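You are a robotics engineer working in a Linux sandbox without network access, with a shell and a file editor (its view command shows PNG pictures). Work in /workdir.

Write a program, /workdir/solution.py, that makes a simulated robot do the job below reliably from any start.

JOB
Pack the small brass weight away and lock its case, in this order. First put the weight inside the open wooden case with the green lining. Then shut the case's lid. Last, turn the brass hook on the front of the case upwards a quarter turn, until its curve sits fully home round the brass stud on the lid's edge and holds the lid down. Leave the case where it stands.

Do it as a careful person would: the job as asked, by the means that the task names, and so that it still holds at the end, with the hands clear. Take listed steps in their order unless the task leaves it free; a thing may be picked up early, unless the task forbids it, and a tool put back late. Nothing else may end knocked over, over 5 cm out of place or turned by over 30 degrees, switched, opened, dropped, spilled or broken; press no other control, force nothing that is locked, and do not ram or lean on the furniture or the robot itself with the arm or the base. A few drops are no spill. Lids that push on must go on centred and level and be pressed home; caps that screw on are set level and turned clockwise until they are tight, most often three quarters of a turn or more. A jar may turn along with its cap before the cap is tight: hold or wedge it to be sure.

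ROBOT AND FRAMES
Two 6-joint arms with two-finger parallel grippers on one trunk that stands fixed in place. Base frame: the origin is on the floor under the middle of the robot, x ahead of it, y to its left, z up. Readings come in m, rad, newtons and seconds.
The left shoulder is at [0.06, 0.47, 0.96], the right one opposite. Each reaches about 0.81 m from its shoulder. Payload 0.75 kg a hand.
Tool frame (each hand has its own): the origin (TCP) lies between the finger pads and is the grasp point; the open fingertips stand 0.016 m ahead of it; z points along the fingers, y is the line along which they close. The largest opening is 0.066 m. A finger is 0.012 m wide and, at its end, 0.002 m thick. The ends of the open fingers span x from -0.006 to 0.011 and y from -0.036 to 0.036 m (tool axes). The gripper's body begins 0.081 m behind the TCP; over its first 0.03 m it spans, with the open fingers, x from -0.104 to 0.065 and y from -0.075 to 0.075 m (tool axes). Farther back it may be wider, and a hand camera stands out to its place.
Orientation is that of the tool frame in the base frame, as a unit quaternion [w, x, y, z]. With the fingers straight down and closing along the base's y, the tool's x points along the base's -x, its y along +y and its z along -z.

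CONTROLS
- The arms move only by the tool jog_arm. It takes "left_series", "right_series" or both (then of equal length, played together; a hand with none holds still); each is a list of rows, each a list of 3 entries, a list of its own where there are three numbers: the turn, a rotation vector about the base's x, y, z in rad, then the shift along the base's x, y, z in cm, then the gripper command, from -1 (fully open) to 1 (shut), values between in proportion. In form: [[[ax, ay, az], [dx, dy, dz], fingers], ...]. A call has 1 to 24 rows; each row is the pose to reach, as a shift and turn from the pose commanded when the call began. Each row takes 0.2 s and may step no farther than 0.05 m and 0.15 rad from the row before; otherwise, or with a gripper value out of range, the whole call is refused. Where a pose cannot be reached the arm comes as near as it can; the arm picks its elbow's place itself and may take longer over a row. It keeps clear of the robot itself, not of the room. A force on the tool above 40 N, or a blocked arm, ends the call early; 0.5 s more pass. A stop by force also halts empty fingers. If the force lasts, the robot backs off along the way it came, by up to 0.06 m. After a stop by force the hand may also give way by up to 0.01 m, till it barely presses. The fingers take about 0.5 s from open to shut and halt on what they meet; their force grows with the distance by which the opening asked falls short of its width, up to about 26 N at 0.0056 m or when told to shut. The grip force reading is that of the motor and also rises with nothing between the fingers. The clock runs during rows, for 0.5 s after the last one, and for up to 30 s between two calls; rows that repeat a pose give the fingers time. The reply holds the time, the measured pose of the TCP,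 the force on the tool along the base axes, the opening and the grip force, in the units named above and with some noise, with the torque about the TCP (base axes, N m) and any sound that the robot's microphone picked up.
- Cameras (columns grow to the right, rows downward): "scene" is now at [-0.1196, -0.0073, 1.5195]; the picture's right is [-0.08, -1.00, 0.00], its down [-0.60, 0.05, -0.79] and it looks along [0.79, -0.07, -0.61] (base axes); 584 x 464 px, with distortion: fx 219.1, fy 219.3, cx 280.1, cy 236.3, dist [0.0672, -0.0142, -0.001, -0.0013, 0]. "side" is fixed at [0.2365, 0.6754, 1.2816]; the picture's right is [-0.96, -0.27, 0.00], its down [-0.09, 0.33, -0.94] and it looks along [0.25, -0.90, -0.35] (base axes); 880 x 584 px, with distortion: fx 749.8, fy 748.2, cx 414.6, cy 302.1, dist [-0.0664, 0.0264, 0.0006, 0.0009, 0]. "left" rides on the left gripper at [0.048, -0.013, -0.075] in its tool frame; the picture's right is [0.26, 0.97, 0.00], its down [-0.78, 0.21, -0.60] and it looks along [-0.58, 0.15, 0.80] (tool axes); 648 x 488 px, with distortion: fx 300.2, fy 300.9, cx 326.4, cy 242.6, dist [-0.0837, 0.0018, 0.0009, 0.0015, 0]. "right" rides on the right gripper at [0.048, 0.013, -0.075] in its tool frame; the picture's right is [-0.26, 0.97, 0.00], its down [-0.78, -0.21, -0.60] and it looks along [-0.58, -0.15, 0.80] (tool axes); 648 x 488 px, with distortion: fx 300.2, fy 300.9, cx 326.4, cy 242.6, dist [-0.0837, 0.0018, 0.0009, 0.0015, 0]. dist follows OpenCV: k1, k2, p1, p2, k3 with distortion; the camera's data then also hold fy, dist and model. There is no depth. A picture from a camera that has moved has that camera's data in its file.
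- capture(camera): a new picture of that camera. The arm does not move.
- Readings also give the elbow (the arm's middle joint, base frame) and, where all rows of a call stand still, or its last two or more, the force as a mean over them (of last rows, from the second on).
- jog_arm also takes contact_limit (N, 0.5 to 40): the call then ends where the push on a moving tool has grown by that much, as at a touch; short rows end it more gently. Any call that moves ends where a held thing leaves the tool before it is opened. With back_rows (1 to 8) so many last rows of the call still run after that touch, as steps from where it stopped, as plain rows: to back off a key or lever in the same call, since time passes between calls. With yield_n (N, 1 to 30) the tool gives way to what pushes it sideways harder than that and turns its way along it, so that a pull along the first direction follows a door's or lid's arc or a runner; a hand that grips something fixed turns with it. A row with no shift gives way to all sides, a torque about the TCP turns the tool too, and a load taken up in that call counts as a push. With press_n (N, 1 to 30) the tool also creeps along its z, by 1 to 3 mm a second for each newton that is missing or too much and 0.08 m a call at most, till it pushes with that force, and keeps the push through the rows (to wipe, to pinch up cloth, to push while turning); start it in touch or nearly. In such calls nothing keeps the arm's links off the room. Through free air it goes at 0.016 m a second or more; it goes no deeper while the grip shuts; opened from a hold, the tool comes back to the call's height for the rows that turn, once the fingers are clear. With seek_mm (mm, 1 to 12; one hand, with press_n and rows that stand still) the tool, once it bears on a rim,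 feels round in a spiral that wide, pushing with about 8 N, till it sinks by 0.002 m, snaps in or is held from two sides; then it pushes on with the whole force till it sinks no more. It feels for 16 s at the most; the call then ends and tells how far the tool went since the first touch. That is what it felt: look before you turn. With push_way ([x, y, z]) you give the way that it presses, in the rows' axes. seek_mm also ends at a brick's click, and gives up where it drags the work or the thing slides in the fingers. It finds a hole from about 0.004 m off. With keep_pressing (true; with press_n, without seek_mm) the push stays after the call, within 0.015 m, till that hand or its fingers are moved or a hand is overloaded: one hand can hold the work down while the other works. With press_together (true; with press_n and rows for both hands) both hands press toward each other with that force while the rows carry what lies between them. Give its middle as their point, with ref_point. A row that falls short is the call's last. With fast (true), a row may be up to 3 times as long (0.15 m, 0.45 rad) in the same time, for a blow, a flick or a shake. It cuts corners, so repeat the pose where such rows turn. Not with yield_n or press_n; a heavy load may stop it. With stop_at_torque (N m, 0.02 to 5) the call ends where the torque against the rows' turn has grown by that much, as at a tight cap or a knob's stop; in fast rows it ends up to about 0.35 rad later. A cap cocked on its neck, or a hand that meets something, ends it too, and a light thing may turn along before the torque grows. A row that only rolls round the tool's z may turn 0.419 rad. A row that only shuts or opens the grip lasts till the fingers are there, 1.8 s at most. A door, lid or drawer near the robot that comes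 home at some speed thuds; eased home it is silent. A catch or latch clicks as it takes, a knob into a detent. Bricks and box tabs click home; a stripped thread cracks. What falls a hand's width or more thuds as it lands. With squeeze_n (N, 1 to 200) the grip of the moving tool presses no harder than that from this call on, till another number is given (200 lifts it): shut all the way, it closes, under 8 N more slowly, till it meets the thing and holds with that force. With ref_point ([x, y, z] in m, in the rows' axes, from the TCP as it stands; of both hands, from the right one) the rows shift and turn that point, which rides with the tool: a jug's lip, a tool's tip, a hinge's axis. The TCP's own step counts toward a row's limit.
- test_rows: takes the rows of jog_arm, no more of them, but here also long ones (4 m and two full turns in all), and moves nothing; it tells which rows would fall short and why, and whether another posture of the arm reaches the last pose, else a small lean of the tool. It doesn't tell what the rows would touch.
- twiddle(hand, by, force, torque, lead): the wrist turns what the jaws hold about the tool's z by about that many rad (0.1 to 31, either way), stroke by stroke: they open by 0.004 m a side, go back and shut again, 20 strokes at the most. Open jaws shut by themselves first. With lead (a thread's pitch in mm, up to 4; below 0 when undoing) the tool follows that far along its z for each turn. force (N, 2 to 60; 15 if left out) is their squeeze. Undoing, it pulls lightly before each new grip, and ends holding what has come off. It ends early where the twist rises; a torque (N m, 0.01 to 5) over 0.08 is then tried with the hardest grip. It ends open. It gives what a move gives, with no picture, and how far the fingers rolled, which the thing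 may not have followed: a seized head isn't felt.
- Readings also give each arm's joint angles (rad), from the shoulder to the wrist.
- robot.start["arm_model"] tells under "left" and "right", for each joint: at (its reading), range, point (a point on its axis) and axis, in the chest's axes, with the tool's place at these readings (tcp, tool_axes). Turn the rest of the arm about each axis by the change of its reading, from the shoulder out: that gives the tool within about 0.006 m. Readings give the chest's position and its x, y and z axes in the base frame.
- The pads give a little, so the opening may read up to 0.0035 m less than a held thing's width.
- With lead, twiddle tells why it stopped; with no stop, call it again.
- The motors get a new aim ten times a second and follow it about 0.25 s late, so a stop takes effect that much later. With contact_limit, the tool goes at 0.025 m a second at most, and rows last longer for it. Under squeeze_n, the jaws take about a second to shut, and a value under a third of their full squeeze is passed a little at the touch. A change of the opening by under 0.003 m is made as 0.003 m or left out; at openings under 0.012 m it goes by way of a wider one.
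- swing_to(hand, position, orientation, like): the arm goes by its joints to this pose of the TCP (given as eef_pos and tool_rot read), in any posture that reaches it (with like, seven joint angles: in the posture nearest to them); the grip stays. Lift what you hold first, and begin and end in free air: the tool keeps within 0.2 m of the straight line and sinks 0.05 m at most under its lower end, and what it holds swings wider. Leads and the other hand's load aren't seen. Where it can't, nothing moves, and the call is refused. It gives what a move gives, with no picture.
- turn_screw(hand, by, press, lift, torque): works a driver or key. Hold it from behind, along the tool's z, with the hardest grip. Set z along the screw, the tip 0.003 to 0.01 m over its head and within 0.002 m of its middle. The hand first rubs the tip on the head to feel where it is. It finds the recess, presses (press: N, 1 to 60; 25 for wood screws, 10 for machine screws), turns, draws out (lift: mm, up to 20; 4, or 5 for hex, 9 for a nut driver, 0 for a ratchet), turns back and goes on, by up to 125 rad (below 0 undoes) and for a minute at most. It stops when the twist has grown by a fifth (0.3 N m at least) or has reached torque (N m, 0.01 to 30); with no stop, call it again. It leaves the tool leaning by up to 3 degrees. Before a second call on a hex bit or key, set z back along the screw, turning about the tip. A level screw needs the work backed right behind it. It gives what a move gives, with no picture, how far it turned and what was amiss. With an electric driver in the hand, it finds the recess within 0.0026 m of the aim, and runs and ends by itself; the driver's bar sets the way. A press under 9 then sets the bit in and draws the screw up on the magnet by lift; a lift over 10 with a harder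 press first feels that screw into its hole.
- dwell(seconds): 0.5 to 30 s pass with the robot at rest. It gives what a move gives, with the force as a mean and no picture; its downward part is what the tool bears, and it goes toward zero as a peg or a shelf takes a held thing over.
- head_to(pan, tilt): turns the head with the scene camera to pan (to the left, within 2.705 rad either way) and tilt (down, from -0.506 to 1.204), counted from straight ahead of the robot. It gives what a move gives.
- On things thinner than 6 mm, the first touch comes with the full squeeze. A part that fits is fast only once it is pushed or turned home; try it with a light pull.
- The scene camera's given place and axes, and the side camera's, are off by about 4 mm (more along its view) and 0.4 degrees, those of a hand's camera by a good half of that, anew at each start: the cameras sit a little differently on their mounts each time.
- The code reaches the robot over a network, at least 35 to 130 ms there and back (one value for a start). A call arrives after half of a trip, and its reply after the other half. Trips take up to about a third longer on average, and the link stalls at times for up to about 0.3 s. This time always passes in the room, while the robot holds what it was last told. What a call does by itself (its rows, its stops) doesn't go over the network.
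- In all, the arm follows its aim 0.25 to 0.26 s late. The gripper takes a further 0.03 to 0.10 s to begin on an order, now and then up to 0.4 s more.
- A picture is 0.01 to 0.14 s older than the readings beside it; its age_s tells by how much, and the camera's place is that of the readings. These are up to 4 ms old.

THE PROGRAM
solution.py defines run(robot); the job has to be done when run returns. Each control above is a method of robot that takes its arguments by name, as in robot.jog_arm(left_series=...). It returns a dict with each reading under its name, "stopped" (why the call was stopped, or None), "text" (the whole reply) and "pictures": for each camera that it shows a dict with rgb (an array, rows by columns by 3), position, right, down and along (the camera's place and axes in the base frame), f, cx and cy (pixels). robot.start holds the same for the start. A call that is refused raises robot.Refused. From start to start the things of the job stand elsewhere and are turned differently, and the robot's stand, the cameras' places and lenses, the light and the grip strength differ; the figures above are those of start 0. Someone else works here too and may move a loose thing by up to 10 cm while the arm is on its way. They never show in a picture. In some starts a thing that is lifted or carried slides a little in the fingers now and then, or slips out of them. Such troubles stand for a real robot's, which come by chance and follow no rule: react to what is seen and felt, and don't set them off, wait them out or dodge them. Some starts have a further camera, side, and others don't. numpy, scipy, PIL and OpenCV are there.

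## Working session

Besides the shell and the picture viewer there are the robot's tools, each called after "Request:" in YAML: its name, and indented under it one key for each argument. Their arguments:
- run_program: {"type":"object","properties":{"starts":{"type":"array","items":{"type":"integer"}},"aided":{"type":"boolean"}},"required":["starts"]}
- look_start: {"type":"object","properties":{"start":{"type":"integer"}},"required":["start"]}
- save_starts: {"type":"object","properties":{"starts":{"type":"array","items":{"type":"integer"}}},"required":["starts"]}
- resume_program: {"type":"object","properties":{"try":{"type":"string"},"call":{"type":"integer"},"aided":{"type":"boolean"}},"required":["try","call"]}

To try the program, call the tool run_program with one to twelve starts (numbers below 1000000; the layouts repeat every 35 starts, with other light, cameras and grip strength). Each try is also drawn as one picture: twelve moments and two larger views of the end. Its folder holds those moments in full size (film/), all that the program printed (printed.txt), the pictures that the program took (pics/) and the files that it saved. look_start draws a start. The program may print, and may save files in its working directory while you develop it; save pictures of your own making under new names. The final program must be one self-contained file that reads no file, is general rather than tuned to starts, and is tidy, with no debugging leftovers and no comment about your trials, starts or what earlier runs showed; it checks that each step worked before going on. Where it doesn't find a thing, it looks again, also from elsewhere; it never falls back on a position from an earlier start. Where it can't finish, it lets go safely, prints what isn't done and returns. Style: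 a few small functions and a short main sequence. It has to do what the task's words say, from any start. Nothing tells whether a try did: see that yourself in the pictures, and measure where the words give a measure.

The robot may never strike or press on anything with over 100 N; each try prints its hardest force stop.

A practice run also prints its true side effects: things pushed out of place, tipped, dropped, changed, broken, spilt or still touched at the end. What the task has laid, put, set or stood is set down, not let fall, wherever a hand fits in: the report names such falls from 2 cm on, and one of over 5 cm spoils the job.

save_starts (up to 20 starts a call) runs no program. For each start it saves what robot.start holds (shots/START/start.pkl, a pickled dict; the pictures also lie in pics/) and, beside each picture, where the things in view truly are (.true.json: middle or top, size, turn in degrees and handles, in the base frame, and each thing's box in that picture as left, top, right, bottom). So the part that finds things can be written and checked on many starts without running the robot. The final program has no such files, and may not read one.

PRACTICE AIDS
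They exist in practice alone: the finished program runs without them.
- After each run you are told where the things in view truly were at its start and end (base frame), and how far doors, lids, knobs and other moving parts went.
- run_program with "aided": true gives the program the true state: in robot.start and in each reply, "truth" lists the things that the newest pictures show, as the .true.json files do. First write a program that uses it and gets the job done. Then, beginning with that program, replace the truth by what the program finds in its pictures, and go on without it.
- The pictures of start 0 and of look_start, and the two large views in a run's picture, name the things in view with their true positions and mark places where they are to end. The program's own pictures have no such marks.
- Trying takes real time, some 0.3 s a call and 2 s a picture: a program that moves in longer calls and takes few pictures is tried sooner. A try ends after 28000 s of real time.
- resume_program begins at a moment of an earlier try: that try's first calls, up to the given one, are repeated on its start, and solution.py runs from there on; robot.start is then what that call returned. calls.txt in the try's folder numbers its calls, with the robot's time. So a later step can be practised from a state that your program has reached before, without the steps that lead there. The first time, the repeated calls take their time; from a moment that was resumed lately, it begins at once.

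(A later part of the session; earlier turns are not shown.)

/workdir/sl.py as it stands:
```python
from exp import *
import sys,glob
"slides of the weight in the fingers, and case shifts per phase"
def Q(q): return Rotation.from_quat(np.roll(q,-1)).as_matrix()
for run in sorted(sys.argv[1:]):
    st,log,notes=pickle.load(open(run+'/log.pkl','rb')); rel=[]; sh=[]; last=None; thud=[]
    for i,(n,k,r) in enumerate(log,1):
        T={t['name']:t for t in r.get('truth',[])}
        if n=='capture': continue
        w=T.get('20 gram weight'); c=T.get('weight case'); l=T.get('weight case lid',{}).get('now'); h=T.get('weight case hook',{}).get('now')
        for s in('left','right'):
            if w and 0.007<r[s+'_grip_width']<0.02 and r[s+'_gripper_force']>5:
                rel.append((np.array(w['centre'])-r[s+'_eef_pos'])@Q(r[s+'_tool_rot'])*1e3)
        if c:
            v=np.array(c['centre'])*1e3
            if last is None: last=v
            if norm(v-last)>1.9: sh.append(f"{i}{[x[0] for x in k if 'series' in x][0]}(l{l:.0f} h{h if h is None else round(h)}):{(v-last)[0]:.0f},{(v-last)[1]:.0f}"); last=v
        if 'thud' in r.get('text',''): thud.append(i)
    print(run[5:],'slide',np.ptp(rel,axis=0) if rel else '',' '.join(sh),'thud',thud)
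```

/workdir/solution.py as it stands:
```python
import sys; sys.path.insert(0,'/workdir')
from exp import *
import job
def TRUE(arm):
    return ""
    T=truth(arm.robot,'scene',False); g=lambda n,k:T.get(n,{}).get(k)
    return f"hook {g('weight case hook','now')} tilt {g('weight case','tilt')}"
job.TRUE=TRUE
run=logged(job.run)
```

```bash
cd /workdir && cat core.py && cat build.py && cat summ2.py
```

```text
"""Pack the brass weight into its case, shut the lid and turn the hook home."""
import itertools

import cv2
import numpy as np
from scipy.ndimage import gaussian_filter1d, map_coordinates
from scipy.optimize import differential_evolution
from scipy.spatial.transform import Rotation

MM = 0.001
inv, norm = np.linalg.inv, np.linalg.norm


class Trouble(Exception):
    """A step cannot be finished."""


# ---------------------------------------------------------------- geometry

def turn(axis, degrees):
    return Rotation.from_rotvec(np.radians(degrees) * np.eye(3)["xyz".index(axis)]).as_matrix()


def frame(position=(0, 0, 0), rotation=np.eye(3)):
    pose = np.eye(4)
    pose[:3, :3], pose[:3, 3] = rotation, position
    return pose


def nudge(step):
    """The pose made of a shift and a rotation vector."""
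    return frame(step[:3], Rotation.from_rotvec(step[3:]).as_matrix())


def carry(pose, points):
    return np.asarray(points, float) @ pose[:3, :3].T + pose[:3, 3]


def unit(vectors):
    return vectors / norm(vectors, axis=-1, keepdims=True)


def way(start, end):
    """Shift and rotation vector that lead from one pose to another."""
    return np.r_[end[:3, 3] - start[:3, 3], Rotation.from_matrix(end[:3, :3] @ start[:3, :3].T).as_rotvec()]


def between(start, end, stride=0.018):
    """Poses along the straight line, without the first."""
    step = way(start, end)
    count = int(max(norm(step[:3]) / stride, norm(step[3:]) / (4 * stride))) + 1
    return [frame(start[:3, 3] + step[:3] * s, nudge(step * s)[:3, :3] @ start[:3, :3])
            for s in np.arange(1, count + 1) / count]


def through(poses, stride=0.018):
    """Poses along straight lines from each of these to the next."""
    return [pose for ends in zip(poses, poses[1:]) for pose in between(*ends, stride)]


def pointing(heading, tilt, roll=0):
    """Tool axes with the fingers swung from straight down by `tilt` towards `heading`."""
    return turn("z", heading) @ turn("y", -tilt) @ np.diag([-1.0, 1, -1]) @ turn("z", roll)


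def holding(point, at, rotation):
    """The tool pose that brings a point of the tool to a place."""
    return frame(at - rotation @ point, rotation)


def drawn_back(pose, amount):
    """The pose moved up and back along the fingers."""
    return frame((0, 0, 0.5 * amount)) @ pose @ frame((0, 0, -0.6 * amount))


def corners(low, high):
    return np.array(list(itertools.product(*zip(low, high))))


def drum(radius, low, high):
    """The rims of an upright cylinder given in millimetres."""
    return np.array([turn("z", a) @ (radius, 0, z) for a in range(0, 360, 20) for z in (low, high)]) * MM


def spread(vertices, spacing):
    """Points all over the convex body with these vertices."""
    points = np.vstack([np.linspace(a, b, int(norm(a - b) / spacing) + 2)
                        for a, b in itertools.combinations(vertices, 2)])
    keep = np.unique(np.round(points / spacing), axis=0, return_index=True)[1]
    return np.vstack([vertices, points[keep]])


# ---------------------------------------------------------------- shapes
# Case axes: origin under its middle, x towards the hinge, y to the left, z up.

HINGE = np.array([55, 0, 44]) * MM
LINING = 7.5 * MM
HOOK_PIVOT = np.array([-55, -45, 26]) * MM
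WEIGHT_RADIUS = 7 * MM

# The boxes as they look (rounded edges make them a little small): low, high, wooden, on the lid.
LOOKS = [(np.array(low) * MM, np.array(high) * MM, wooden, on_lid) for low, high, wooden, on_lid in [
    ((-54.8, -100, 0), (-46.9, 100, 42.2), True, False),
    ((46.9, -100, 0), (54.8, 100, 42.2), True, False),
    ((-54.8, -100, 0), (54.8, -92.1, 42.2), True, False),
    ((-54.8, 92.1, 0), (54.8, 100, 42.2), True, False),
    ((-109.7, -100, 1.8), (0, 100, 13), True, True),
    ((-46.9, -92.1, 7.5), (46.9, 92.1, 7.501), False, False),
    ((-54.9, 19.8, 11.8), (-54.8, 90.7, 30.5), False, False)]]
SEAM = (np.array([-54.7, -99.9, 40]) * MM, np.array([54.7, 99.9, 48]) * MM, True, False)  # under the shut lid

# Brass fittings on the case (hook, hinges) and on the lid (tab and stud), generously.
FITTINGS = np.array([[(-64, -81, 14), (-55, -37, 62)], [(49, -100, 40), (61, 100, 50)]]) * MM
LID_FITTINGS = np.array([(-120, -50, 0), (-108, 14, 14)]) * MM

# The weight about the middle of its body, and the faces of the open hook and of the stud about the pivot.
WEIGHT = [drum(7, -7, 6), drum(2, 6, 10), drum(4, 10, 13.5)]
HOOK = [drum(6, 6.5, 7.5) @ turn("y", 90), corners((-6, -33.5, -10), (-5, 4, -4)) * MM,
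        corners((-6, -33.5, -4), (-5, -25.5, 6)) * MM]
STUD = corners((-8, -2.5, 20), (-7, 2.5, 25)) * MM

# One finger in the tool's axes, y counted from its pad, and the rest of the hand.
FINGER = np.array([(0, 0, 16), (10, 0, 16), (0, 2, 16), (10, 2, 16), (-26, 7, -55), (-26, 27, -55),
                   (-19, 27, -37), (28, 6, -37), (28, 27, -37), (30, 7, -47), (30, 27, -47),
                   (-20, 7, -70), (-20, 27, -70), (20, 7, -70), (20, 27, -70)]) * MM
FINGER_POINTS = spread(FINGER, 6 * MM)
FINGER_OUTLINE = np.array([[(-15, 4, -25), (0, 0, 16)], [(0, 0, 16), (9.7, 0, 16)],
                           [(9.7, 2, 16), (17, 17.4, -20)]]) * MM
FINGER_BOXES = np.array([[(-11, 0, -15), (16, 15, 16)], [(-26, 3, -70), (30, 27, -15)]]) * MM
HAND_BOXES = np.array([[(-21, -75, -97), (21, 75, -69)], [(20, -25, -92), (62, 25, -68)],
                       [(-104, -22, -132), (-55, 22, -87)], [(-55, -25, -200), (30, 25, -97)]]) * MM
HAND_POINTS = np.vstack([spread(corners(*box), 12 * MM) for box in HAND_BOXES])


def fingers_at(points, width):
    """Both fingers' points for a given opening."""
    one = points + (0, width / 2, 0)
    return one, one * (1, -1, 1)


def hand_boxes(pose, width):
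    """A hand as obstacles."""
    fingers = [np.sort(box, axis=0) for part in FINGER_BOXES for box in fingers_at(part, width)]
    return [(pose, *box) for box in [*fingers, *HAND_BOXES]]


def lid_pose(degrees):
    return frame(HINGE, turn("y", degrees))


def gap(points, low, high):
    """How far the nearest of the points is from a box; below 0 if it is inside."""
    beyond = np.maximum(low - points, points - high)
    return (norm(np.maximum(beyond, 0), axis=1) + np.minimum(beyond.max(1), 0)).min()


def box_edges():
    """Points along the edges of the case's boxes, their directions, and whether they are on the lid."""
    rows = []
    for low, high, _, on_lid in LOOKS:
        ends = corners(low, np.where(high - low < MM, low, high))
        for a, b in itertools.combinations(np.unique(ends, axis=0), 2):
            if np.count_nonzero(a - b) == 1:
                rows += [(*p, *unit(b - a), on_lid) for p in np.linspace(a, b, int(norm(b - a) / 0.003) + 1)[1:-1]]
    rows = np.array(rows)
    return rows[:, :3], rows[:, 3:6], rows[:, 6:] > 0


EDGE_POINTS, EDGE_WAYS, EDGE_ON_LID = box_edges()


def edge_points(lid):
    return np.where(EDGE_ON_LID, carry(lid_pose(lid), EDGE_POINTS), EDGE_POINTS)


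def cast(lid, eye, rays):
    """How far each ray goes before it meets the case, and whether it meets wood."""
    depth, wood = np.full(len(rays), np.inf), np.zeros(len(rays))
    for low, high, wooden, on_lid in LOOKS + [SEAM] * int(lid < 10):
        pose = lid_pose(lid) if on_lid else np.eye(4)
        origin, slopes = carry(inv(pose), eye), rays @ pose[:3, :3] + 1e-12
        a, b = (low - origin) / slopes, (high - origin) / slopes
        near, far = np.minimum(a, b).max(1), np.maximum(a, b).min(1)
        hit = (near <= far) & (near > 0) & (near < depth)
        depth[hit], wood[hit] = near[hit], wooden
    return depth, wood


def outline(lid, eye, focal):
    """The edge points seen with wood on one side only, and a pixel's step towards the wood."""
    rays = edge_points(lid) - eye
    along = np.where(EDGE_ON_LID, EDGE_WAYS @ turn("y", lid).T, EDGE_WAYS)
    aside = unit(np.cross(along, rays)) * norm(rays, axis=1, keepdims=True) / focal
    sides = [cast(lid, eye, rays + s * aside)[1] - cast(lid, eye, rays - s * aside)[1] for s in (0.1, 1, 3)]
    side = np.trunc(np.mean(sides, axis=0))
    chosen = np.flatnonzero((side != 0) & (cast(lid, eye, rays)[0] > 0.997))
    return chosen, (aside * side[:, None])[chosen]


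# ---------------------------------------------------------------- pictures

class Picture:
    """A colour-balanced picture with its lens; `hidden` marks what the fingers cover."""

    def __init__(self, data):
        self.pose = frame(data["position"], np.column_stack([data["right"], data["down"], data["along"]]))
        self.focal = np.array([data["f"], data.get("fy", data["f"])])
        self.centre = np.array([data["cx"], data["cy"]])
        self.dist = np.array(data.get("dist", np.zeros(5)), float)
        rgb = cv2.GaussianBlur(data["rgb"].astype(np.float32), (0, 0), 0.7)
        samples = rgb[::4, ::4].reshape(-1, 3)
        samples = samples[(samples.max(1) < 240) & (samples.min(1) > 25)]
        tints = samples / samples.mean(1, keepdims=True)
        self.rgb = rgb / np.median(tints[np.ptp(tints, axis=1) < 0.35], axis=0)
        self.hidden = np.zeros(rgb.shape[:2], np.uint8)

    def pixels(self, points):
        """Where points given in the camera's axes appear."""
        x, y = np.moveaxis(points[..., :2] / np.maximum(points[..., 2:], 0.002), -1, 0)
        k1, k2, p1, p2, k3 = self.dist
        r = np.minimum(x * x + y * y, 3.5)
        gain = 1 + k1 * r + k2 * r ** 2 + k3 * r ** 3
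        bent = [x * gain + 2 * p1 * x * y + p2 * (r + 2 * x * x), y * gain + 2 * p2 * x * y + p1 * (r + 2 * y * y)]
        return np.stack(bent, -1) * self.focal + self.centre

    def ray(self, pixel):
        flat = (np.array([[pixel]], float) - self.centre) / self.focal
        return np.append(cv2.undistortPoints(flat, np.eye(3), self.dist)[0, 0], 1)

    def silhouette(self, bodies):
        """A mask of convex bodies given by points in the camera's axes."""
        mask = np.zeros_like(self.hidden)
        for points in bodies:
            spots = self.pixels(points[points[:, 2] > 0.005])
            if len(spots):
                cv2.fillConvexPoly(mask, cv2.convexHull(np.round(spots).astype(np.int32)), 1)
        return mask

    def warmth(self):
        return self.rgb @ (0.7, 0.3, -1.0)

    def woodiness(self):
        """1 on light brown wood, -1 on grey and on red, 0 where hidden."""
        r, g, b = np.moveaxis(self.rgb, -1, 0)
        wood = (r - b > 0.25 * r + 5) & (g - b > 0.35 * (r - b)) & (r > 1.1 * g)
        return np.where(self.hidden, 0, 2.0 * wood - 1).astype(np.float32)

    def brassiness(self, least_yellow=0.6):
        """1 on brass, -1 on wood and on grey, 0 where hidden."""
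        r, g, b = np.moveaxis(self.rgb, -1, 0)
        warm, yellow = (r - b) / (r + g + b + 20) - 0.1, (g - b) / np.maximum(r - b, 1) - least_yellow
        return np.where(self.hidden, 0, np.clip(np.minimum(warm, yellow) / 0.04, -1, 1)).astype(np.float32)

    def edges(self, image, spots, normals, reach):
        """Along each normal, the offset of the steepest rise of `image`, and its weight (nan: not in view)."""
        steps = np.arange(-reach - 3, reach + 3.1, 0.5)
        where = np.moveaxis(spots[:, None] + steps[:, None] * normals[:, None], -1, 0)[::-1]
        covered = map_coordinates(self.hidden, where, order=0, cval=1) > 0
        profile = np.where(covered, np.nan, map_coordinates(image, where, order=1))
        blur = 2 + reach / 8
        rise = np.nan_to_num(2.5 * blur * gaussian_filter1d(profile, blur, order=1, truncate=3), nan=-1)
        best = np.clip(np.argmax(rise * (1 - 0.5 * (steps / steps[-1]) ** 2), axis=1), 1, len(steps) - 2)
        before, peak, after = (rise[np.arange(len(spots)), best + i] for i in (-1, 0, 1))
        offsets = steps[best] + np.clip((before - after) / np.minimum(before - 2 * peak + after, -1e-6), -2, 2) / 4
        clear = (peak > 6) & (before > 0) & (after > 0) & (np.abs(offsets) <= reach)
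        return offsets, np.where(covered[:, len(steps) // 2], np.nan, clear * np.minimum(peak / 30, 1))


def adjust(project, goals, normals, weights, scale, state, prior, information):
    """Robust Gauss-Newton steps that draw projected points onto their goals, along the normals."""
    def misses(values):
        return ((project(values) - goals) * normals).sum(1)

    for _ in range(3):
        miss = misses(state)
        slopes = np.column_stack([(misses(state + 1e-5 * e) - miss) / 1e-5 for e in np.eye(len(state))])
        weighted = slopes.T * np.nan_to_num(weights) / (scale ** 2 + miss ** 2) / 8
        total = weighted @ slopes + information
        state = state - np.linalg.solve(total, weighted @ miss + information @ (state - prior))
    return state, total, np.where(weights > 0, np.abs(misses(state)), np.inf)


def best_shift(evidence, mask, reach):
    """The shift in pixels that lays the mask over the most evidence, and the mean evidence there."""
    x, y, width, height = cv2.boundingRect(mask)
    if not width:
        return np.zeros(2), -1
    window = np.pad(evidence, reach)[y:y + height + 2 * reach, x:x + width + 2 * reach]
    scores = cv2.matchTemplate(window, np.float32(mask[y:y + height, x:x + width]), cv2.TM_CCORR)
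    _, score, _, place = cv2.minMaxLoc(scores)
    return np.array(place) - reach, score / mask.sum()


# ---------------------------------------------------------------- belief

class Belief:
    """A Kalman filter over the case (x, y, z, yaw, lid), the head camera's error and the joints' errors."""

    PARTS = {"scene": slice(5, 11), "left": slice(11, 17), "right": slice(17, 23)}

    def __init__(self, rough_place):
        joints = [0.025, 0.015, 0.015, 0.07, 0.035, 0.04]
        self.state = np.r_[rough_place, 0, np.radians(100), np.zeros(18)]
        self.spread = np.diag(np.r_[0.3, 0.3, 0.01, 0.3, 0.02, 0.004, 0.004, 0.006, [0.007] * 3, joints, joints] ** 2)
        self.leftmost, self.weight_lifted = -1, False

    @property
    def case(self):
        return frame(self.state[:3], turn("z", np.degrees(self.state[3])))

    @property
    def lid(self):
        return np.degrees(self.state[4])

    def obstacles(self, lid=None):
        """Boxes to keep off: the counter and the case. The raised lid gets more room, as it would tip the case."""
        lid = self.lid if lid is None else lid
        case, on_top, room = self.case, self.case @ lid_pose(lid), (8 if lid > 30 else 1) * MM
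        boxes = [(on_top, low - room, high + room) if on_lid else (case, low - MM, high + MM)
                 for low, high, _, on_lid in LOOKS[:6]]
        return boxes + [(on_top, *LID_FITTINGS), (case, (-2, -2, -1), (2, 2, 0)),
                        (case, HOOK_PIVOT - (0.007, 0.034, 0.01), HOOK_PIVOT + 0.006)]

    def neighbourhood(self):
        """Boxes best avoided: where an instrument and its loose cover may stand, back and to the left of the work."""
        left, height = max(carry(self.case, (0.055, 0.1, 0))[1], self.leftmost), self.state[2]
        return [((0.49, left + 0.06, 0), (2, 2, height + 0.15)), ((0.52, left + 0.12, 0), (2, 2, height + 0.4))]
< truncated lines 328-384 >
... 16]) * MM
WEIGHT_IN_HAND = corners((-4, -7, 0), (14, 7, 22)) * MM


class Arm:
    """One arm. Poses are true ones: the joints' errors and their friction are allowed for."""

    def __init__(self, robot, side, belief):
        self.robot, self.side, self.belief = robot, side, belief
        self.other, self.way_back = None, []
        self.sign = 1 if side == "left" else -1
        model = robot.start["arm_model"][side]
        chest = frame(robot.start["chest position"], np.transpose(robot.start["chest axes"]))
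        self.rest, self.limits = np.array(model["at"])[JOINTS], np.array(model["range"])[JOINTS]
        self.points = carry(chest, np.array(model["point"])[JOINTS])
        self.axes = unit(np.array(model["axis"])[JOINTS] @ chest[:3, :3].T)
        self.tool = chest @ frame(model["tcp"], Rotation.from_matrix(np.transpose(model["tool_axes"])).as_matrix())
        self.slack, self.opening, self.joints = np.zeros(6), OPEN, self.rest
        self.read(robot.start)
        self.given_mount, self.mount_error, self.gauged = None, np.zeros(6), False
        self.mount_information = np.diag(np.array([0.0025] * 3 + [0.004] * 3) ** -2)

    @property
    def errors(self):
        return self.belief.state[Belief.PARTS[self.side]]

    @property
    def pose(self):
        return self.chain(self.joints + self.errors)[0]

    @property
    def mount(self):
        return self.given_mount @ nudge(self.mount_error)

    @property
    def holds_weight(self):
        return bool(self.opening == 0 and 0.007 < self.width < 0.023)

    def bearing(self, point):
        """The heading from the shoulder to a point."""
        return np.degrees(np.arctan2(*(point - self.points[1])[1::-1]))

    def chain(self, joints):
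        """The tool's pose, and each joint's point and axis, at these angles."""
        pose, points, axes = np.eye(4), [], []
        turns = Rotation.from_rotvec(self.axes * (joints - self.rest)[:, None]).as_matrix()
        for point, axis, rotation in zip(self.points, self.axes, turns):
            points.append(carry(pose, point))
            axes.append(pose[:3, :3] @ axis)
            pose = pose @ frame(point - rotation @ point, rotation)
        return pose @ self.tool, np.array(points), np.array(axes)

    def solve(self, pose, joints):
        """The angles near `joints` that give the pose, or None."""
        for _ in range(30):
            now, points, axes = self.chain(joints)
            error = way(now, pose)
            if norm(error) < 5e-5:
                return joints
            slopes = np.hstack([np.cross(axes, now[:3, 3] - points), axes]).T
            step = np.linalg.solve(slopes.T @ slopes + 1e-6 * np.eye(6), slopes.T @ error)
            joints = joints + step / max(1, np.abs(step).max() / 0.5)
        return None

    def trim(self, pose, joints, tip):
        """Angles that bring the tip to its place without the shoulder, which is too sticky for small moves."""
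        weights = np.repeat([1, 0.02], 3)
        for _ in range(4):
            now, points, axes = self.chain(joints)
            slopes = (np.hstack([np.cross(axes, carry(now, tip) - points), axes]) * weights).T * (1, 0, 1, 1, 1, 1)
            joints = joints + np.linalg.lstsq(slopes, way(now @ frame(tip), pose @ frame(tip)) * weights, rcond=None)[0]
        return joints

    def stretch(self, pose):
        """The share of its reach that the arm needs for a pose."""
        shoulder, elbow, wrist = self.points[[1, 2, 4]]
        return norm(carry(pose @ inv(self.tool), wrist) - shoulder) / (norm(elbow - shoulder) + norm(wrist - elbow))

    def posture(self, pose):
        """The angles that give the pose with the wrist bent its usual way, or None."""
        joints = self.solve(pose, READY) if self.stretch(pose) < 0.995 else None
        if joints is None:
            return None
        if np.sin(joints[4]) < 0:
            joints = joints * (1, 1, 1, 1, -1, 1) + np.pi * np.array([0, 0, 0, 1, 0, 1])
        return (joints + np.pi) % (2 * np.pi) - np.pi

    def risk(self, joints, width, obstacles):
        """About 1 at a touch, a stretched arm, a straight wrist or a joint's stop, and far less well away."""
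        pose, points, _ = self.chain(joints)
        parts = [(carry(pose, np.vstack(fingers_at(FINGER_POINTS, width))), 0, 0.003),
                 (carry(pose, HAND_POINTS), 0, 0.006), (np.linspace(points[2], points[4], 12), 0.035, 0.008)]
        gaps = [(gap((part - place[:3, 3]) @ place[:3, :3], low, high) - girth) / scale
                for place, low, high in obstacles for part, girth, scale in parts]
        gaps += [1.5 + (min(gap(part, low, high) - girth for part, girth, _ in parts)) / scale
                 for (low, high), scale in zip(self.belief.neighbourhood(), (0.025, 0.012))]
        margins = np.r_[joints - self.limits[:, 0], self.limits[:, 1] - joints, joints[4] - 0.15, joints[2] - 0.7]
        return np.exp(-np.clip(np.r_[gaps, margins / 0.1], -5, 20)).sum()

    def risks(self, poses, width, lids=None, extra=()):
        """The risks along a path of poses, with the lid at the given angles; huge if the path is out of reach."""
        stretch, joints, found = max(map(self.stretch, poses)), None, []
        for pose, lid in zip(poses, lids or [None] * len(poses)):
            joints = None if stretch > 0.995 else self.solve(pose, joints) if found else self.posture(pose)
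            if joints is None:
                return [1e4 * stretch]
            found.append(self.risk(joints, width, [*self.belief.obstacles(lid), *extra]))
        return found

    def hazard(self, poses, width, extra=()):
        return max(self.risks(poses, width, extra=extra))

    def detours(self, pose):
        """The pose, and the same raised and drawn in towards the shoulder by various amounts."""
        inwards = unit((self.points[1] - pose[:3, 3]) * (1, 1, 0))
        return [frame(inwards * back + (0, 0, up)) @ pose
                for back, up in ((0, 0), (0.02, 0.05), (0.05, 0.13), (0.15, 0.04), (0.15, 0.14))]

    def route(self, pose):
        """The safest of several ways to a pose, as joint angles."""
        leave, arrive = ([self.posture(stop) for stop in self.detours(end)] for end in (self.pose, pose))
        routes = []
        for stops in itertools.product([self.joints + self.errors], leave, arrive, arrive[:1]):
            if all(stop is not None for stop in stops):
                routes.append(np.vstack([np.linspace(a, b, int(np.abs((b - a) * (2, 2, 2, 1, 1, 1)).max() / 0.09 + 1.99))
                                         for a, b in zip(stops, stops[1:])]))
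        if not routes:
            raise Trouble("a pose is out of reach")
        obstacles = [(place, np.subtract(low, 0.008), np.add(high, 0.008))
                     for place, low, high in self.belief.obstacles() + hand_boxes(self.other.pose, self.other.width)]
        return min(routes, key=lambda route: sum(self.risk(joints, self.width, obstacles) + 0.003
                                                 for joints in np.unique(route.round(3), axis=0)))

    def read(self, reply):
        joints = np.array(reply[self.side + "_joint angles"])[JOINTS]
        pose = frame(reply[self.side + "_eef_pos"], self.chain(joints)[0][:3, :3])
        finer = self.solve(pose, joints)
        joints = joints if finer is None else finer
        moved = np.abs(joints - self.joints)
        self.belief.loosen(Belief.PARTS[self.side], np.minimum(0.2 * moved, 0.0015) + 0.003 * moved)
        self.joints, self.width = joints, reply[self.side + "_grip_width"]
        self.force = np.array(reply[self.side + "_wrist_force"])

    def send(self, aims, most_slack=STICTION):
        """Play joint aims as rows, and keep track of how far the aim leads the joints."""
        commanded = self.chain(self.joints + self.slack)[0]
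        steps = [way(commanded, self.chain(aim)[0]) for aim in aims]
        rows = [[s[3:].tolist(), (100 * s[:3]).tolist(), 1 - 2 * self.opening / OPEN] for s in steps]
        reply = self.robot.jog_arm(**{self.side + "_series": rows})
        self.read(reply)
        stopped = reply["stopped"] or ("out of reach" in reply["text"] and "out of reach")
        self.slack = np.clip(aims[-1] - self.joints, -most_slack, most_slack) * (not stopped)
        if stopped:
            raise Trouble(f"the {self.side} arm stopped short: {stopped}")

    def send_through(self, aims):
        """A stretched arm reads its own friction as a force, so go on from where that stops it."""
        for tries_left in range(5, -1, -1):
            try:
                return self.send(aims)
            except Trouble:
                if not tries_left or self.joints[2] > STRETCHED:
                    raise
                aims = aims[np.argmin(norm(aims - self.joints, axis=1)):]

    def play(self, postures):
        """Pass through the postures, with each joint's aim leading it by its friction."""
        before, aims = self.joints + self.errors, []
        lead = np.clip(self.slack, -STICTION, STICTION) * (1, 0, 1, 1, 1, 1)
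        for joints in postures:
            lead = np.where(np.abs(joints - before) > 4e-4, STICTION * np.sign(joints - before), lead)
            start, aim = aims[-1] if aims else self.joints + self.slack, joints - self.errors + lead
            step = way(self.chain(start)[0], self.chain(aim)[0])
            aims += list(np.linspace(start, aim, int(max(norm(step[:3]) / 0.04, norm(step[3:]) / 0.12)) + 2)[1:])
            before = joints
        while aims:
            self.send_through(aims[:22] + aims[:22][-1:])
            aims = aims[22:]

    def follow(self, poses, tip=FINGERTIPS, shoulder_play=0.025):
        """Pass through the poses; the shoulder rests if they need less of it than `shoulder_play`."""
        postures = [self.joints + self.errors]
        for pose in poses:
            postures.append(self.solve(pose, postures[-1]))
            if postures[-1] is None:
                raise Trouble("a pose is out of reach")
        if max(abs(joints[1] - postures[0][1]) for joints in postures) < shoulder_play:
            postures[1:] = [self.trim(pose, postures[0], tip) for pose in poses]
        self.play(postures[1:])

    def move(self, pose, within=0.002, tip=FINGERTIPS, stride=0.015):
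        """Go straight to a pose and correct until the tip is that near."""
        for _ in range(5):
            if norm(carry(pose, tip) - carry(self.pose, tip)) < within:
                break
            self.follow(between(self.pose, pose, stride), tip)

    def travel(self, pose, within=0.01):
        self.play(self.route(pose))
        self.move(pose, within)

    def shove(self, shift):
        """Shift the aim, wherever the hand is held up: the soft joints turn that into a push."""
        aim = self.solve(frame(shift) @ self.chain(self.joints + self.slack)[0], self.joints)
        if aim is None:
            raise Trouble("a pose is out of reach")
        self.send(np.linspace(self.joints + self.slack, aim, 4)[1:], most_slack=np.inf)

    def grip(self, opening):
        self.opening = opening
        self.send([self.joints + self.slack] * 3, most_slack=np.inf)

    def capture(self):
        picture = Picture(self.robot.capture(camera=self.side)["pictures"][self.side])
        if self.given_mount is None:
            self.given_mount = inv(self.chain(self.joints)[0]) @ picture.pose
        joints = self.solve(picture.pose @ inv(self.given_mount), self.joints)
        picture.joints = self.joints if joints is None else joints
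        return picture

    def gauge_mount(self, picture):
        """Find where the camera truly sits on the hand, from the fingertips' outline."""
        shares = [np.linspace(0, 1, n)[1:-1, None] for n in (26, 8, 26)]
        points = np.vstack([a + (b - a) * s for (a, b), s in zip(FINGER_OUTLINE, shares)])
        along = np.vstack([unit(b - a) + 0 * s for (a, b), s in zip(FINGER_OUTLINE, shares)])
        points, ahead, inside = (np.vstack(fingers_at(p, self.width))
                                 for p in (points, points + 1e-4 * along, 0 * points + (0.003, 0.004, 0)))

        def project(error, which=points):
            return picture.pixels(carry(inv(self.given_mount @ nudge(error)), which))

        brightness = 90 * np.log(picture.rgb.mean(2) + 30)
        error = self.mount_error
        for reach in (20, 12, 8, 5, 3, 3):
            spots = project(error)
            normals = unit(project(error, ahead) - spots)[:, ::-1] * (1, -1)
            normals *= np.sign(((spots - project(error, inside)) * normals).sum(1, keepdims=True))
            offsets, weights = picture.edges(brightness, spots, normals, reach)
            error, total, misses = adjust(project, spots + offsets[:, None] * normals, normals, weights,
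                                          max(reach / 5, 0.5), error, self.mount_error, self.mount_information)
        if np.mean(misses < 1.5) > 0.7:
            self.mount_error, self.mount_information, self.gauged = error, total, True
            self.belief.loosen(Belief.PARTS[self.side], 0.004)

    def look(self, search=0, gauge=False):
        """Take a picture and match the case in it. `camera` is where it was truly taken from."""
        picture = self.capture()
        if gauge:
            self.gauge_mount(picture)

        def camera_for(errors):
            return self.chain(picture.joints + errors)[0] @ self.mount

        across = inv(camera_for(self.errors)) @ self.other.pose
        hands = [carry(inv(self.mount), finger) for finger in fingers_at(FINGER_POINTS, self.width)]
        hands += [carry(inv(self.mount), WEIGHT_IN_HAND)] * self.holds_weight
        hands += [carry(across, part) for part in [*fingers_at(FINGER, self.other.width),
                                                   *(corners(*box) for box in HAND_BOXES)]]
        picture.hidden = cv2.dilate(picture.silhouette(hands), np.ones((13, 13), np.uint8))
        picture.matched = self.belief.fit(picture, self.side, camera_for, search)
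        picture.camera = camera_for(self.errors)
        return picture
"core.py + job.py -> one file, without the development lines"
import re,sys
text=open('core.py').read().rstrip()+'\n'+open('job.py').read().replace('from core import *\n','',1)
lines=[l for l in text.split('\n') if not re.search(r"^\s*print\('|\.debug\b|\.scores\b|^TRUE =",l)]
open(sys.argv[1] if len(sys.argv)>1 else 'solution.py','w').write(re.sub(r'\n{4,}','\n\n\n','\n'.join(lines)))
import sys,re
"one line per dev run"
for r in sys.argv[1:]:
    L=open(r+'/dbg.txt').read().split('\n'); g=lambda p:[l for l in L if l.startswith(p)]
    print(r[5:],'cost',*[l.split()[1] for l in g('cost')],'|',*[l.split()[1][0]+l.split()[2] for l in g('plan')],'| w',*[l.split()[-1][:-1] for l in g('weight')+g('placed')],'| hook',*[l.split()[1][0] for l in g('hook')],*['/'.join(l.split()[1:]) for l in g('angle')],'| nomatch',*[l.split()[2]+':'+l.split()[3] for l in g('  nomatch')])
```

Request:
run_program:
  starts: [124,128,138,108,135,116]
  aided: true

```text
start 124: the program ran to its end; ended at 339 s after 122 calls; force stops 0; side effects: none; picture: runs/024_start124/film.png
truly, at the start (base frame, m): 20 gram weight middle [0.59, 0.199, 0.86], turned -14.0 degrees; weight case middle [0.446, 0.092, 0.872], turned -104.0 degrees; weight case lid middle [0.516, 0.074, 0.947], turned to 100.0 degrees (shut 0.0, open 100.0); weight case hook middle [0.375, 0.05, 0.873], turned to 90.0 degrees (shut 0.0, open 90.0); travelling microscope screw drum middle [0.554, 0.368, 1.12], turned to 0.0 degrees (shut 0.0, open 3600.0)
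truly, at the end (base frame, m): 20 gram weight middle [0.436, 0.094, 0.868], turned 51.0 degrees; weight case middle [0.45, 0.093, 0.872], turned -105.0 degrees; weight case lid middle [0.449, 0.093, 0.902], turned to -0.0 degrees (shut 0.0, open 100.0); weight case hook middle [0.38, 0.062, 0.889], turned to 0.0 degrees (shut 0.0, open 90.0); travelling microscope screw drum middle [0.554, 0.368, 1.12], turned to 0.0 degrees (shut 0.0, open 3600.0)
truly, parts that move: weight case lid turns from 0 (shut) to 100 (open) degrees: 100 at the start, -0 to 100 on the way, -0 at the end; weight case hook turns from 0 (shut) to 90 (open) degrees: 90 at the start, -0 to 90 on the way, 0 at the end; travelling microscope screw drum turns from 0 (shut) to 3600 (open) degrees: 0 at the start, 0 to 0 on the way, 0 at the end; microscope bench third top drawer slides from 0 (shut) to 370 (open) mm: 0 at the start, 0 to 0 on the way, 0 at the end; microscope bench third upper drawer slides from 0 (shut) to 370 (open) mm: 0 at the start, 0 to 0 on the way, 0 at the end; travelling microscope carriage slides from 0 (shut) to 50 (open) mm: 0 at the start, 0 to 0 on the way, 0 at the end
Done.

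start 128: the program ran to its end; ended at 308 s after 117 calls; force stops 0; side effects: none; picture: runs/024_start128/film.png
truly, at the start (base frame, m): 20 gram weight middle [0.595, 0.202, 0.86], turned -62.0 degrees; weight case middle [0.467, 0.051, 0.872], turned -78.0 degrees; weight case lid middle [0.538, 0.066, 0.947], turned to 100.0 degrees (shut 0.0, open 100.0); weight case hook middle [0.422, -0.019, 0.873], turned to 90.0 degrees (shut 0.0, open 90.0); objective pot cap middle [0.41, 0.96, 0.893], turned 180.0 degrees; objective pot middle [0.41, 0.96, 0.873], turned 180.0 degrees; travelling microscope screw drum middle [0.554, 0.418, 1.12], turned to 0.7 degrees (shut 0.0, open 3600.0); 10x eyepiece middle [0.645, 0.928, 1.221], turned -90.0 degrees; 10x eyepiece middle [0.645, 0.992, 1.221], turned -90.0 degrees
truly, at the end (base frame, m): 20 gram weight middle [0.478, 0.025, 0.868], turned -33.0 degrees; weight case middle [0.471, 0.053, 0.872], turned -78.0 degrees; weight case lid middle [0.471, 0.053, 0.902], turned to -0.0 degrees (shut 0.0, open 100.0); weight case hook middle [0.424, -0.007, 0.889], turned to 0.0 degrees (shut 0.0, open 90.0); travelling microscope screw drum middle [0.554, 0.418, 1.12], turned to 0.7 degrees (shut 0.0, open 3600.0)
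truly, parts that move: weight case lid turns from 0 (shut) to 100 (open) degrees: 100 at the start, -0 to 100 on the way, -0 at the end; weight case hook turns from 0 (shut) to 90 (open) degrees: 90 at the start, -0 to 90 on the way, 0 at the end; travelling microscope screw drum turns from 0 (shut) to 3600 (open) degrees: 0.7 at the start, 0.7 to 0.7 on the way, 0.7 at the end; travelling microscope carriage slides from 0 (shut) to 50 (open) mm: 0 at the start, 0 to 0 on the way, 0 at the end; microscope bench third top drawer slides from 0 (shut) to 370 (open) mm: 0 at the start, 0 to 0 on the way, 0 at the end; microscope bench third upper drawer slides from 0 (shut) to 370 (open) mm: 0 at the start, 0 to 0 on the way, 0 at the end
Done.

start 138: the program ran to its end; ended at 296 s after 117 calls; force stops 0; side effects: none; picture: runs/024_start138/film.png
truly, at the start (base frame, m): 20 gram weight middle [0.46, 0.069, 0.86], turned -33.0 degrees; weight case middle [0.584, -0.036, 0.872], turned -92.0 degrees; weight case lid middle [0.656, -0.038, 0.947], turned to 100.0 degrees (shut 0.0, open 100.0); weight case hook middle [0.524, -0.092, 0.873], turned to 90.0 degrees (shut 0.0, open 90.0); travelling microscope screw drum middle [0.554, 0.268, 1.12], turned to 0.0 degrees (shut 0.0, open 3600.0)
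truly, at the end (base frame, m): 20 gram weight middle [0.607, -0.072, 0.868], turned -87.0 degrees; weight case middle [0.589, -0.032, 0.872], turned -91.0 degrees; weight case lid middle [0.588, -0.032, 0.902], turned to -0.0 degrees (shut 0.0, open 100.0); weight case hook middle [0.529, -0.079, 0.889], turned to 0.0 degrees (shut 0.0, open 90.0); travelling microscope screw drum middle [0.554, 0.268, 1.12], turned to 0.0 degrees (shut 0.0, open 3600.0)
truly, parts that move: weight case lid turns from 0 (shut) to 100 (open) degrees: 100 at the start, -0 to 100 on the way, -0 at the end; weight case hook turns from 0 (shut) to 90 (open) degrees: 90 at the start, -0 to 90 on the way, 0 at the end; travelling microscope screw drum turns from 0 (shut) to 3600 (open) degrees: 0 at the start, 0 to 0 on the way, 0 at the end; microscope bench third top drawer slides from 0 (shut) to 370 (open) mm: 0 at the start, 0 to 0 on the way, 0 at the end; microscope bench third upper drawer slides from 0 (shut) to 370 (open) mm: 0 at the start, 0 to 0 on the way, 0 at the end; travelling microscope carriage slides from 0 (shut) to 50 (open) mm: 0 at the start, 0 to 0 on the way, 0 at the end
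Done.

start 108: the program ran to its end; ended at 328 s after 137 calls; force stops 0; side effects: none; picture: runs/024_start108/film.png
truly, at the start (base frame, m): 20 gram weight middle [0.488, 0.19, 0.86], turned -74.0 degrees; weight case middle [0.6, -0.075, 0.872], turned -86.0 degrees; weight case lid middle [0.672, -0.07, 0.947], turned to 100.0 degrees (shut 0.0, open 100.0); weight case hook middle [0.546, -0.138, 0.873], turned to 90.0 degrees (shut 0.0, open 90.0); travelling microscope screw drum middle [0.554, 0.368, 1.12], turned to 0.0 degrees (shut 0.0, open 3600.0)
truly, at the end (base frame, m): 20 gram weight middle [0.614, -0.106, 0.868], turned -170.0 degrees; weight case middle [0.603, -0.073, 0.872], turned -85.0 degrees; weight case lid middle [0.602, -0.073, 0.902], turned to -0.0 degrees (shut 0.0, open 100.0); weight case hook middle [0.548, -0.126, 0.889], turned to 0.0 degrees (shut 0.0, open 90.0); travelling microscope screw drum middle [0.554, 0.368, 1.12], turned to 0.0 degrees (shut 0.0, open 3600.0)
truly, parts that move: weight case lid turns from 0 (shut) to 100 (open) degrees: 100 at the start, -0 to 100 on the way, -0 at the end; weight case hook turns from 0 (shut) to 90 (open) degrees: 90 at the start, -0 to 90 on the way, 0 at the end; travelling microscope screw drum turns from 0 (shut) to 3600 (open) degrees: 0 at the start, 0 to 0 on the way, 0 at the end; microscope bench third top drawer slides from 0 (shut) to 370 (open) mm: 0 at the start, 0 to 0 on the way, 0 at the end; microscope bench third upper drawer slides from 0 (shut) to 370 (open) mm: 0 at the start, 0 to 0 on the way, 0 at the end; travelling microscope carriage slides from 0 (shut) to 50 (open) mm: 0 at the start, 0 to 0 on the way, 0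 at the end
Done.

start 135: the program ran to its end; ended at 319 s after 110 calls; force stops 0; side effects: none; picture: runs/024_start135/film.png
truly, at the start (base frame, m): 20 gram weight middle [0.396, 0.174, 0.86], turned 178.0 degrees; weight case middle [0.44, -0.047, 0.872], turned -77.0 degrees; weight case lid middle [0.511, -0.031, 0.947], turned to 100.0 degrees (shut 0.0, open 100.0); weight case hook middle [0.396, -0.117, 0.873], turned to 90.0 degrees (shut 0.0, open 90.0); travelling microscope screw drum middle [0.554, 0.368, 1.12], turned to 0.0 degrees (shut 0.0, open 3600.0)
truly, at the end (base frame, m): 20 gram weight middle [0.446, -0.027, 0.868], turned 158.0 degrees; weight case middle [0.442, -0.039, 0.872], turned -77.0 degrees; weight case lid middle [0.442, -0.039, 0.902], turned to -0.0 degrees (shut 0.0, open 100.0); weight case hook middle [0.396, -0.099, 0.889], turned to 0.0 degrees (shut 0.0, open 90.0); travelling microscope screw drum middle [0.554, 0.368, 1.12], turned to 0.0 degrees (shut 0.0, open 3600.0)
truly, parts that move: weight case lid turns from 0 (shut) to 100 (open) degrees: 100 at the start, -0 to 100 on the way, -0 at the end; weight case hook turns from 0 (shut) to 90 (open) degrees: 90 at the start, -0 to 90 on the way, 0 at the end; travelling microscope screw drum turns from 0 (shut) to 3600 (open) degrees: 0 at the start, 0 to 0 on the way, 0 at the end; microscope bench third top drawer slides from 0 (shut) to 370 (open) mm: 0 at the start, 0 to 0 on the way, 0 at the end; microscope bench third upper drawer slides from 0 (shut) to 370 (open) mm: 0 at the start, 0 to 0 on the way, 0 at the end
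Done.

start 116: the program ran to its end; ended at 283 s after 111 calls; force stops 0; side effects: none; picture: runs/024_start116/film.png
truly, at the start (base frame, m): 20 gram weight middle [0.387, 0.081, 0.86], turned -38.0 degrees; weight case middle [0.476, -0.026, 0.872], turned -90.0 degrees; weight case lid middle [0.548, -0.026, 0.947], turned to 100.0 degrees (shut 0.0, open 100.0); weight case hook middle [0.418, -0.084, 0.873], turned to 90.0 degrees (shut 0.0, open 90.0); travelling microscope screw drum middle [0.554, 0.318, 1.12], turned to 0.0 degrees (shut 0.0, open 3600.0)
truly, at the end (base frame, m): 20 gram weight middle [0.448, -0.094, 0.868], turned -72.0 degrees; weight case middle [0.481, -0.022, 0.872], turned -90.0 degrees; weight case lid middle [0.481, -0.022, 0.902], turned to -0.0 degrees (shut 0.0, open 100.0); weight case hook middle [0.422, -0.07, 0.889], turned to 0.0 degrees (shut 0.0, open 90.0); travelling microscope screw drum middle [0.554, 0.318, 1.12], turned to 0.0 degrees (shut 0.0, open 3600.0)
truly, parts that move: weight case lid turns from 0 (shut) to 100 (open) degrees: 100 at the start, -0 to 100 on the way, -0 at the end; weight case hook turns from 0 (shut) to 90 (open) degrees: 90 at the start, -0 to 90 on the way, 0 at the end; travelling microscope screw drum turns from 0 (shut) to 3600 (open) degrees: 0 at the start, 0 to 0 on the way, 0 at the end; microscope bench third top drawer slides from 0 (shut) to 370 (open) mm: 0 at the start, 0 to 0 on the way, 0 at the end; microscope bench third upper drawer slides from 0 (shut) to 370 (open) mm: 0 at the start, 0 to 0 on the way, 0 at the end
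Done.
```

```bash
cd /workdir && python3 summ2.py runs/024_* && python3 sl.py runs/024_* ; sed -n 325,388p core.py
```

```text
024_start108 cost 3.39 1.51 0.78 2.5 | l32 r32 | w 0.92 0.9 0.98 0.98 0.94 0.95 | hook r -2/0.68/0.3 92/0.68/1.0 91/0.69/1.2 | nomatch 27:0.2 76:0.6
024_start116 cost 1.38 0.84 2.22 | r32 | w 0.97 0.96 0.96 | hook r -1/0.68/0.8 95/0.4/0.9 95/0.51/0.9 | nomatch
024_start124 cost 3.31 0.75 2.2 | l22 | w 0.98 0.98 0.9 | hook l -2/0.68/1.0 91/0.74/1.0 89/0.71/1.1 | nomatch 26:0.06 30:0.07
024_start128 cost 7.0 0.78 2.08 | l22 | w 0.97 0.99 0.88 | hook r -2/0.64/0.7 92/0.6/1.0 91/0.57/1.1 | nomatch 27:0.58 33:0.28
024_start135 cost 1.85 1.9 0.8 1.97 | l32 l32 | w 0.94 0.97 0.94 0.96 0.95 | hook r 0/0.71/1.0 92/0.63/1.1 91/0.6/1.0 | nomatch 24:0.5 31:0.25
024_start138 cost 2.18 0.78 2.69 | r42 | w 0.94 0.91 0.81 | hook r 1/0.65/0.9 94/0.64/1.5 92/0.63/1.2 | nomatch
024_start108 slide [6.4 2.4 6.5] 65r(l100 h90):0,-2 122r(l-0 h0):2,1 125r(l-0 h0):1,3 thud [83]
024_start116 slide [4.4 2.3 0.9] 61r(l-0 h90):2,0 97r(l-0 h0):3,4 thud [61]
024_start124 slide [1.9 8.4 5.7] 107l(l-0 h0):3,1 thud [65]
024_start128 slide [4.2 4.  5.7] 102r(l-0 h0):2,-1 103r(l-0 h0):1,2 thud [66]
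024_start135 slide [2.2 1.  1.3] 57r(l10 h90):-1,6 96r(l-0 h0):3,1 thud [58]
024_start138 slide [2.1 2.5 2. ] 63r(l-0 h90):2,0 102r(l-0 h0):3,4 thud [61]
        """Boxes best avoided: where an instrument and its loose cover may stand, back and to the left of the work."""
        left, height = max(carry(self.case, (0.055, 0.1, 0))[1], self.leftmost), self.state[2]
        return [((0.49, left + 0.06, 0), (2, 2, height + 0.15)), ((0.52, left + 0.12, 0), (2, 2, height + 0.4))]

    def expect_lid(self, degrees):
        self.state[4], self.spread[4], self.spread[:, 4] = np.radians(degrees), 0, 0
        self.loosen([4], 0.05)

    def loosen(self, part, amounts):
        index = np.arange(len(self.state))[part]
        self.spread[index, index] += np.square(amounts)

    def fit(self, picture, name, camera_for, search=0):
        """Match the case's outline in a picture and, if it fits, take in what that tells."""
        used = np.r_[0:5, self.PARTS[name]]
        state = prior = self.state[used]
        information = inv(self.spread[np.ix_(used, used)])

        def view(values):
            return inv(camera_for(values[5:])) @ frame(values[:3], turn("z", np.degrees(values[3])))

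        def project(values, offset=0):
            return picture.pixels(carry(view(values), edge_points(np.degrees(values[4]))[chosen] + offset))

        warmth = picture.warmth()
        for reach in ([None, None, 16, 12] if search else []) + [8, 5, 3, 3]:
            lid = np.degrees(state[4])
            chosen, inwards = outline(lid, inv(view(state))[:3, 3], picture.focal[0])
            spots = project(state)
            normals = unit(project(state, inwards) - spots + 1e-9)
            if reach:
                offsets, weights = picture.edges(warmth, spots, normals, reach)
                goals = spots + offsets[:, None] * normals
            else:
                points = carry(view(state), edge_points(lid))
                mask = picture.silhouette([points[EDGE_ON_LID[:, 0]], points[~EDGE_ON_LID[:, 0]]])
                goals = spots + best_shift(picture.woodiness(), mask, search)[0]
                weights = np.all(np.abs(spots - picture.centre) < picture.centre, axis=1) * 1.0
            state, total, misses = adjust(project, goals, normals, weights, max((reach or 60) / 5, 0.5),
                                          state, prior, information)
        matched = misses < np.maximum(1.5, 0.6 * MM / norm(inwards, axis=1))
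        share = matched.sum() / max(np.isfinite(weights).sum(), 40)
        self.debug = dict(px=project(state), w=np.nan_to_num(weights), r=np.where(matched, 0, 9), seen=np.isfinite(weights), share=share)
        self.debug['jump'] = (state - prior) @ information @ (state - prior)
        if share < (0.7 if search else 0.6) or (state - prior) @ information @ (state - prior) > 60:
            return False
        gain = self.spread[:, used] @ information
        self.state = self.state + gain @ (state - prior)
        self.spread = self.spread + gain @ (inv(total) - self.spread[np.ix_(used, used)]) @ gain.T
        return True


# ---------------------------------------------------------------- arms

JOINTS = [0, 1, 3, 4, 5, 6]
STICTION = np.array([0.003, 0.018, 0.006, 0.003, 0.004, 0.001])  # rad by which a joint trails its aim
STRETCHED = 0.85  # rad of the elbow
READY = np.array([0.7, 0.3, 1.4, 0, 1, 0])
OPEN = 0.066
FINGERTIPS = np.array([7.5, 0, 16]) * MM
WEIGHT_IN_HAND = corners((-4, -7, 0), (14, 7, 22)) * MM


class Arm:
```

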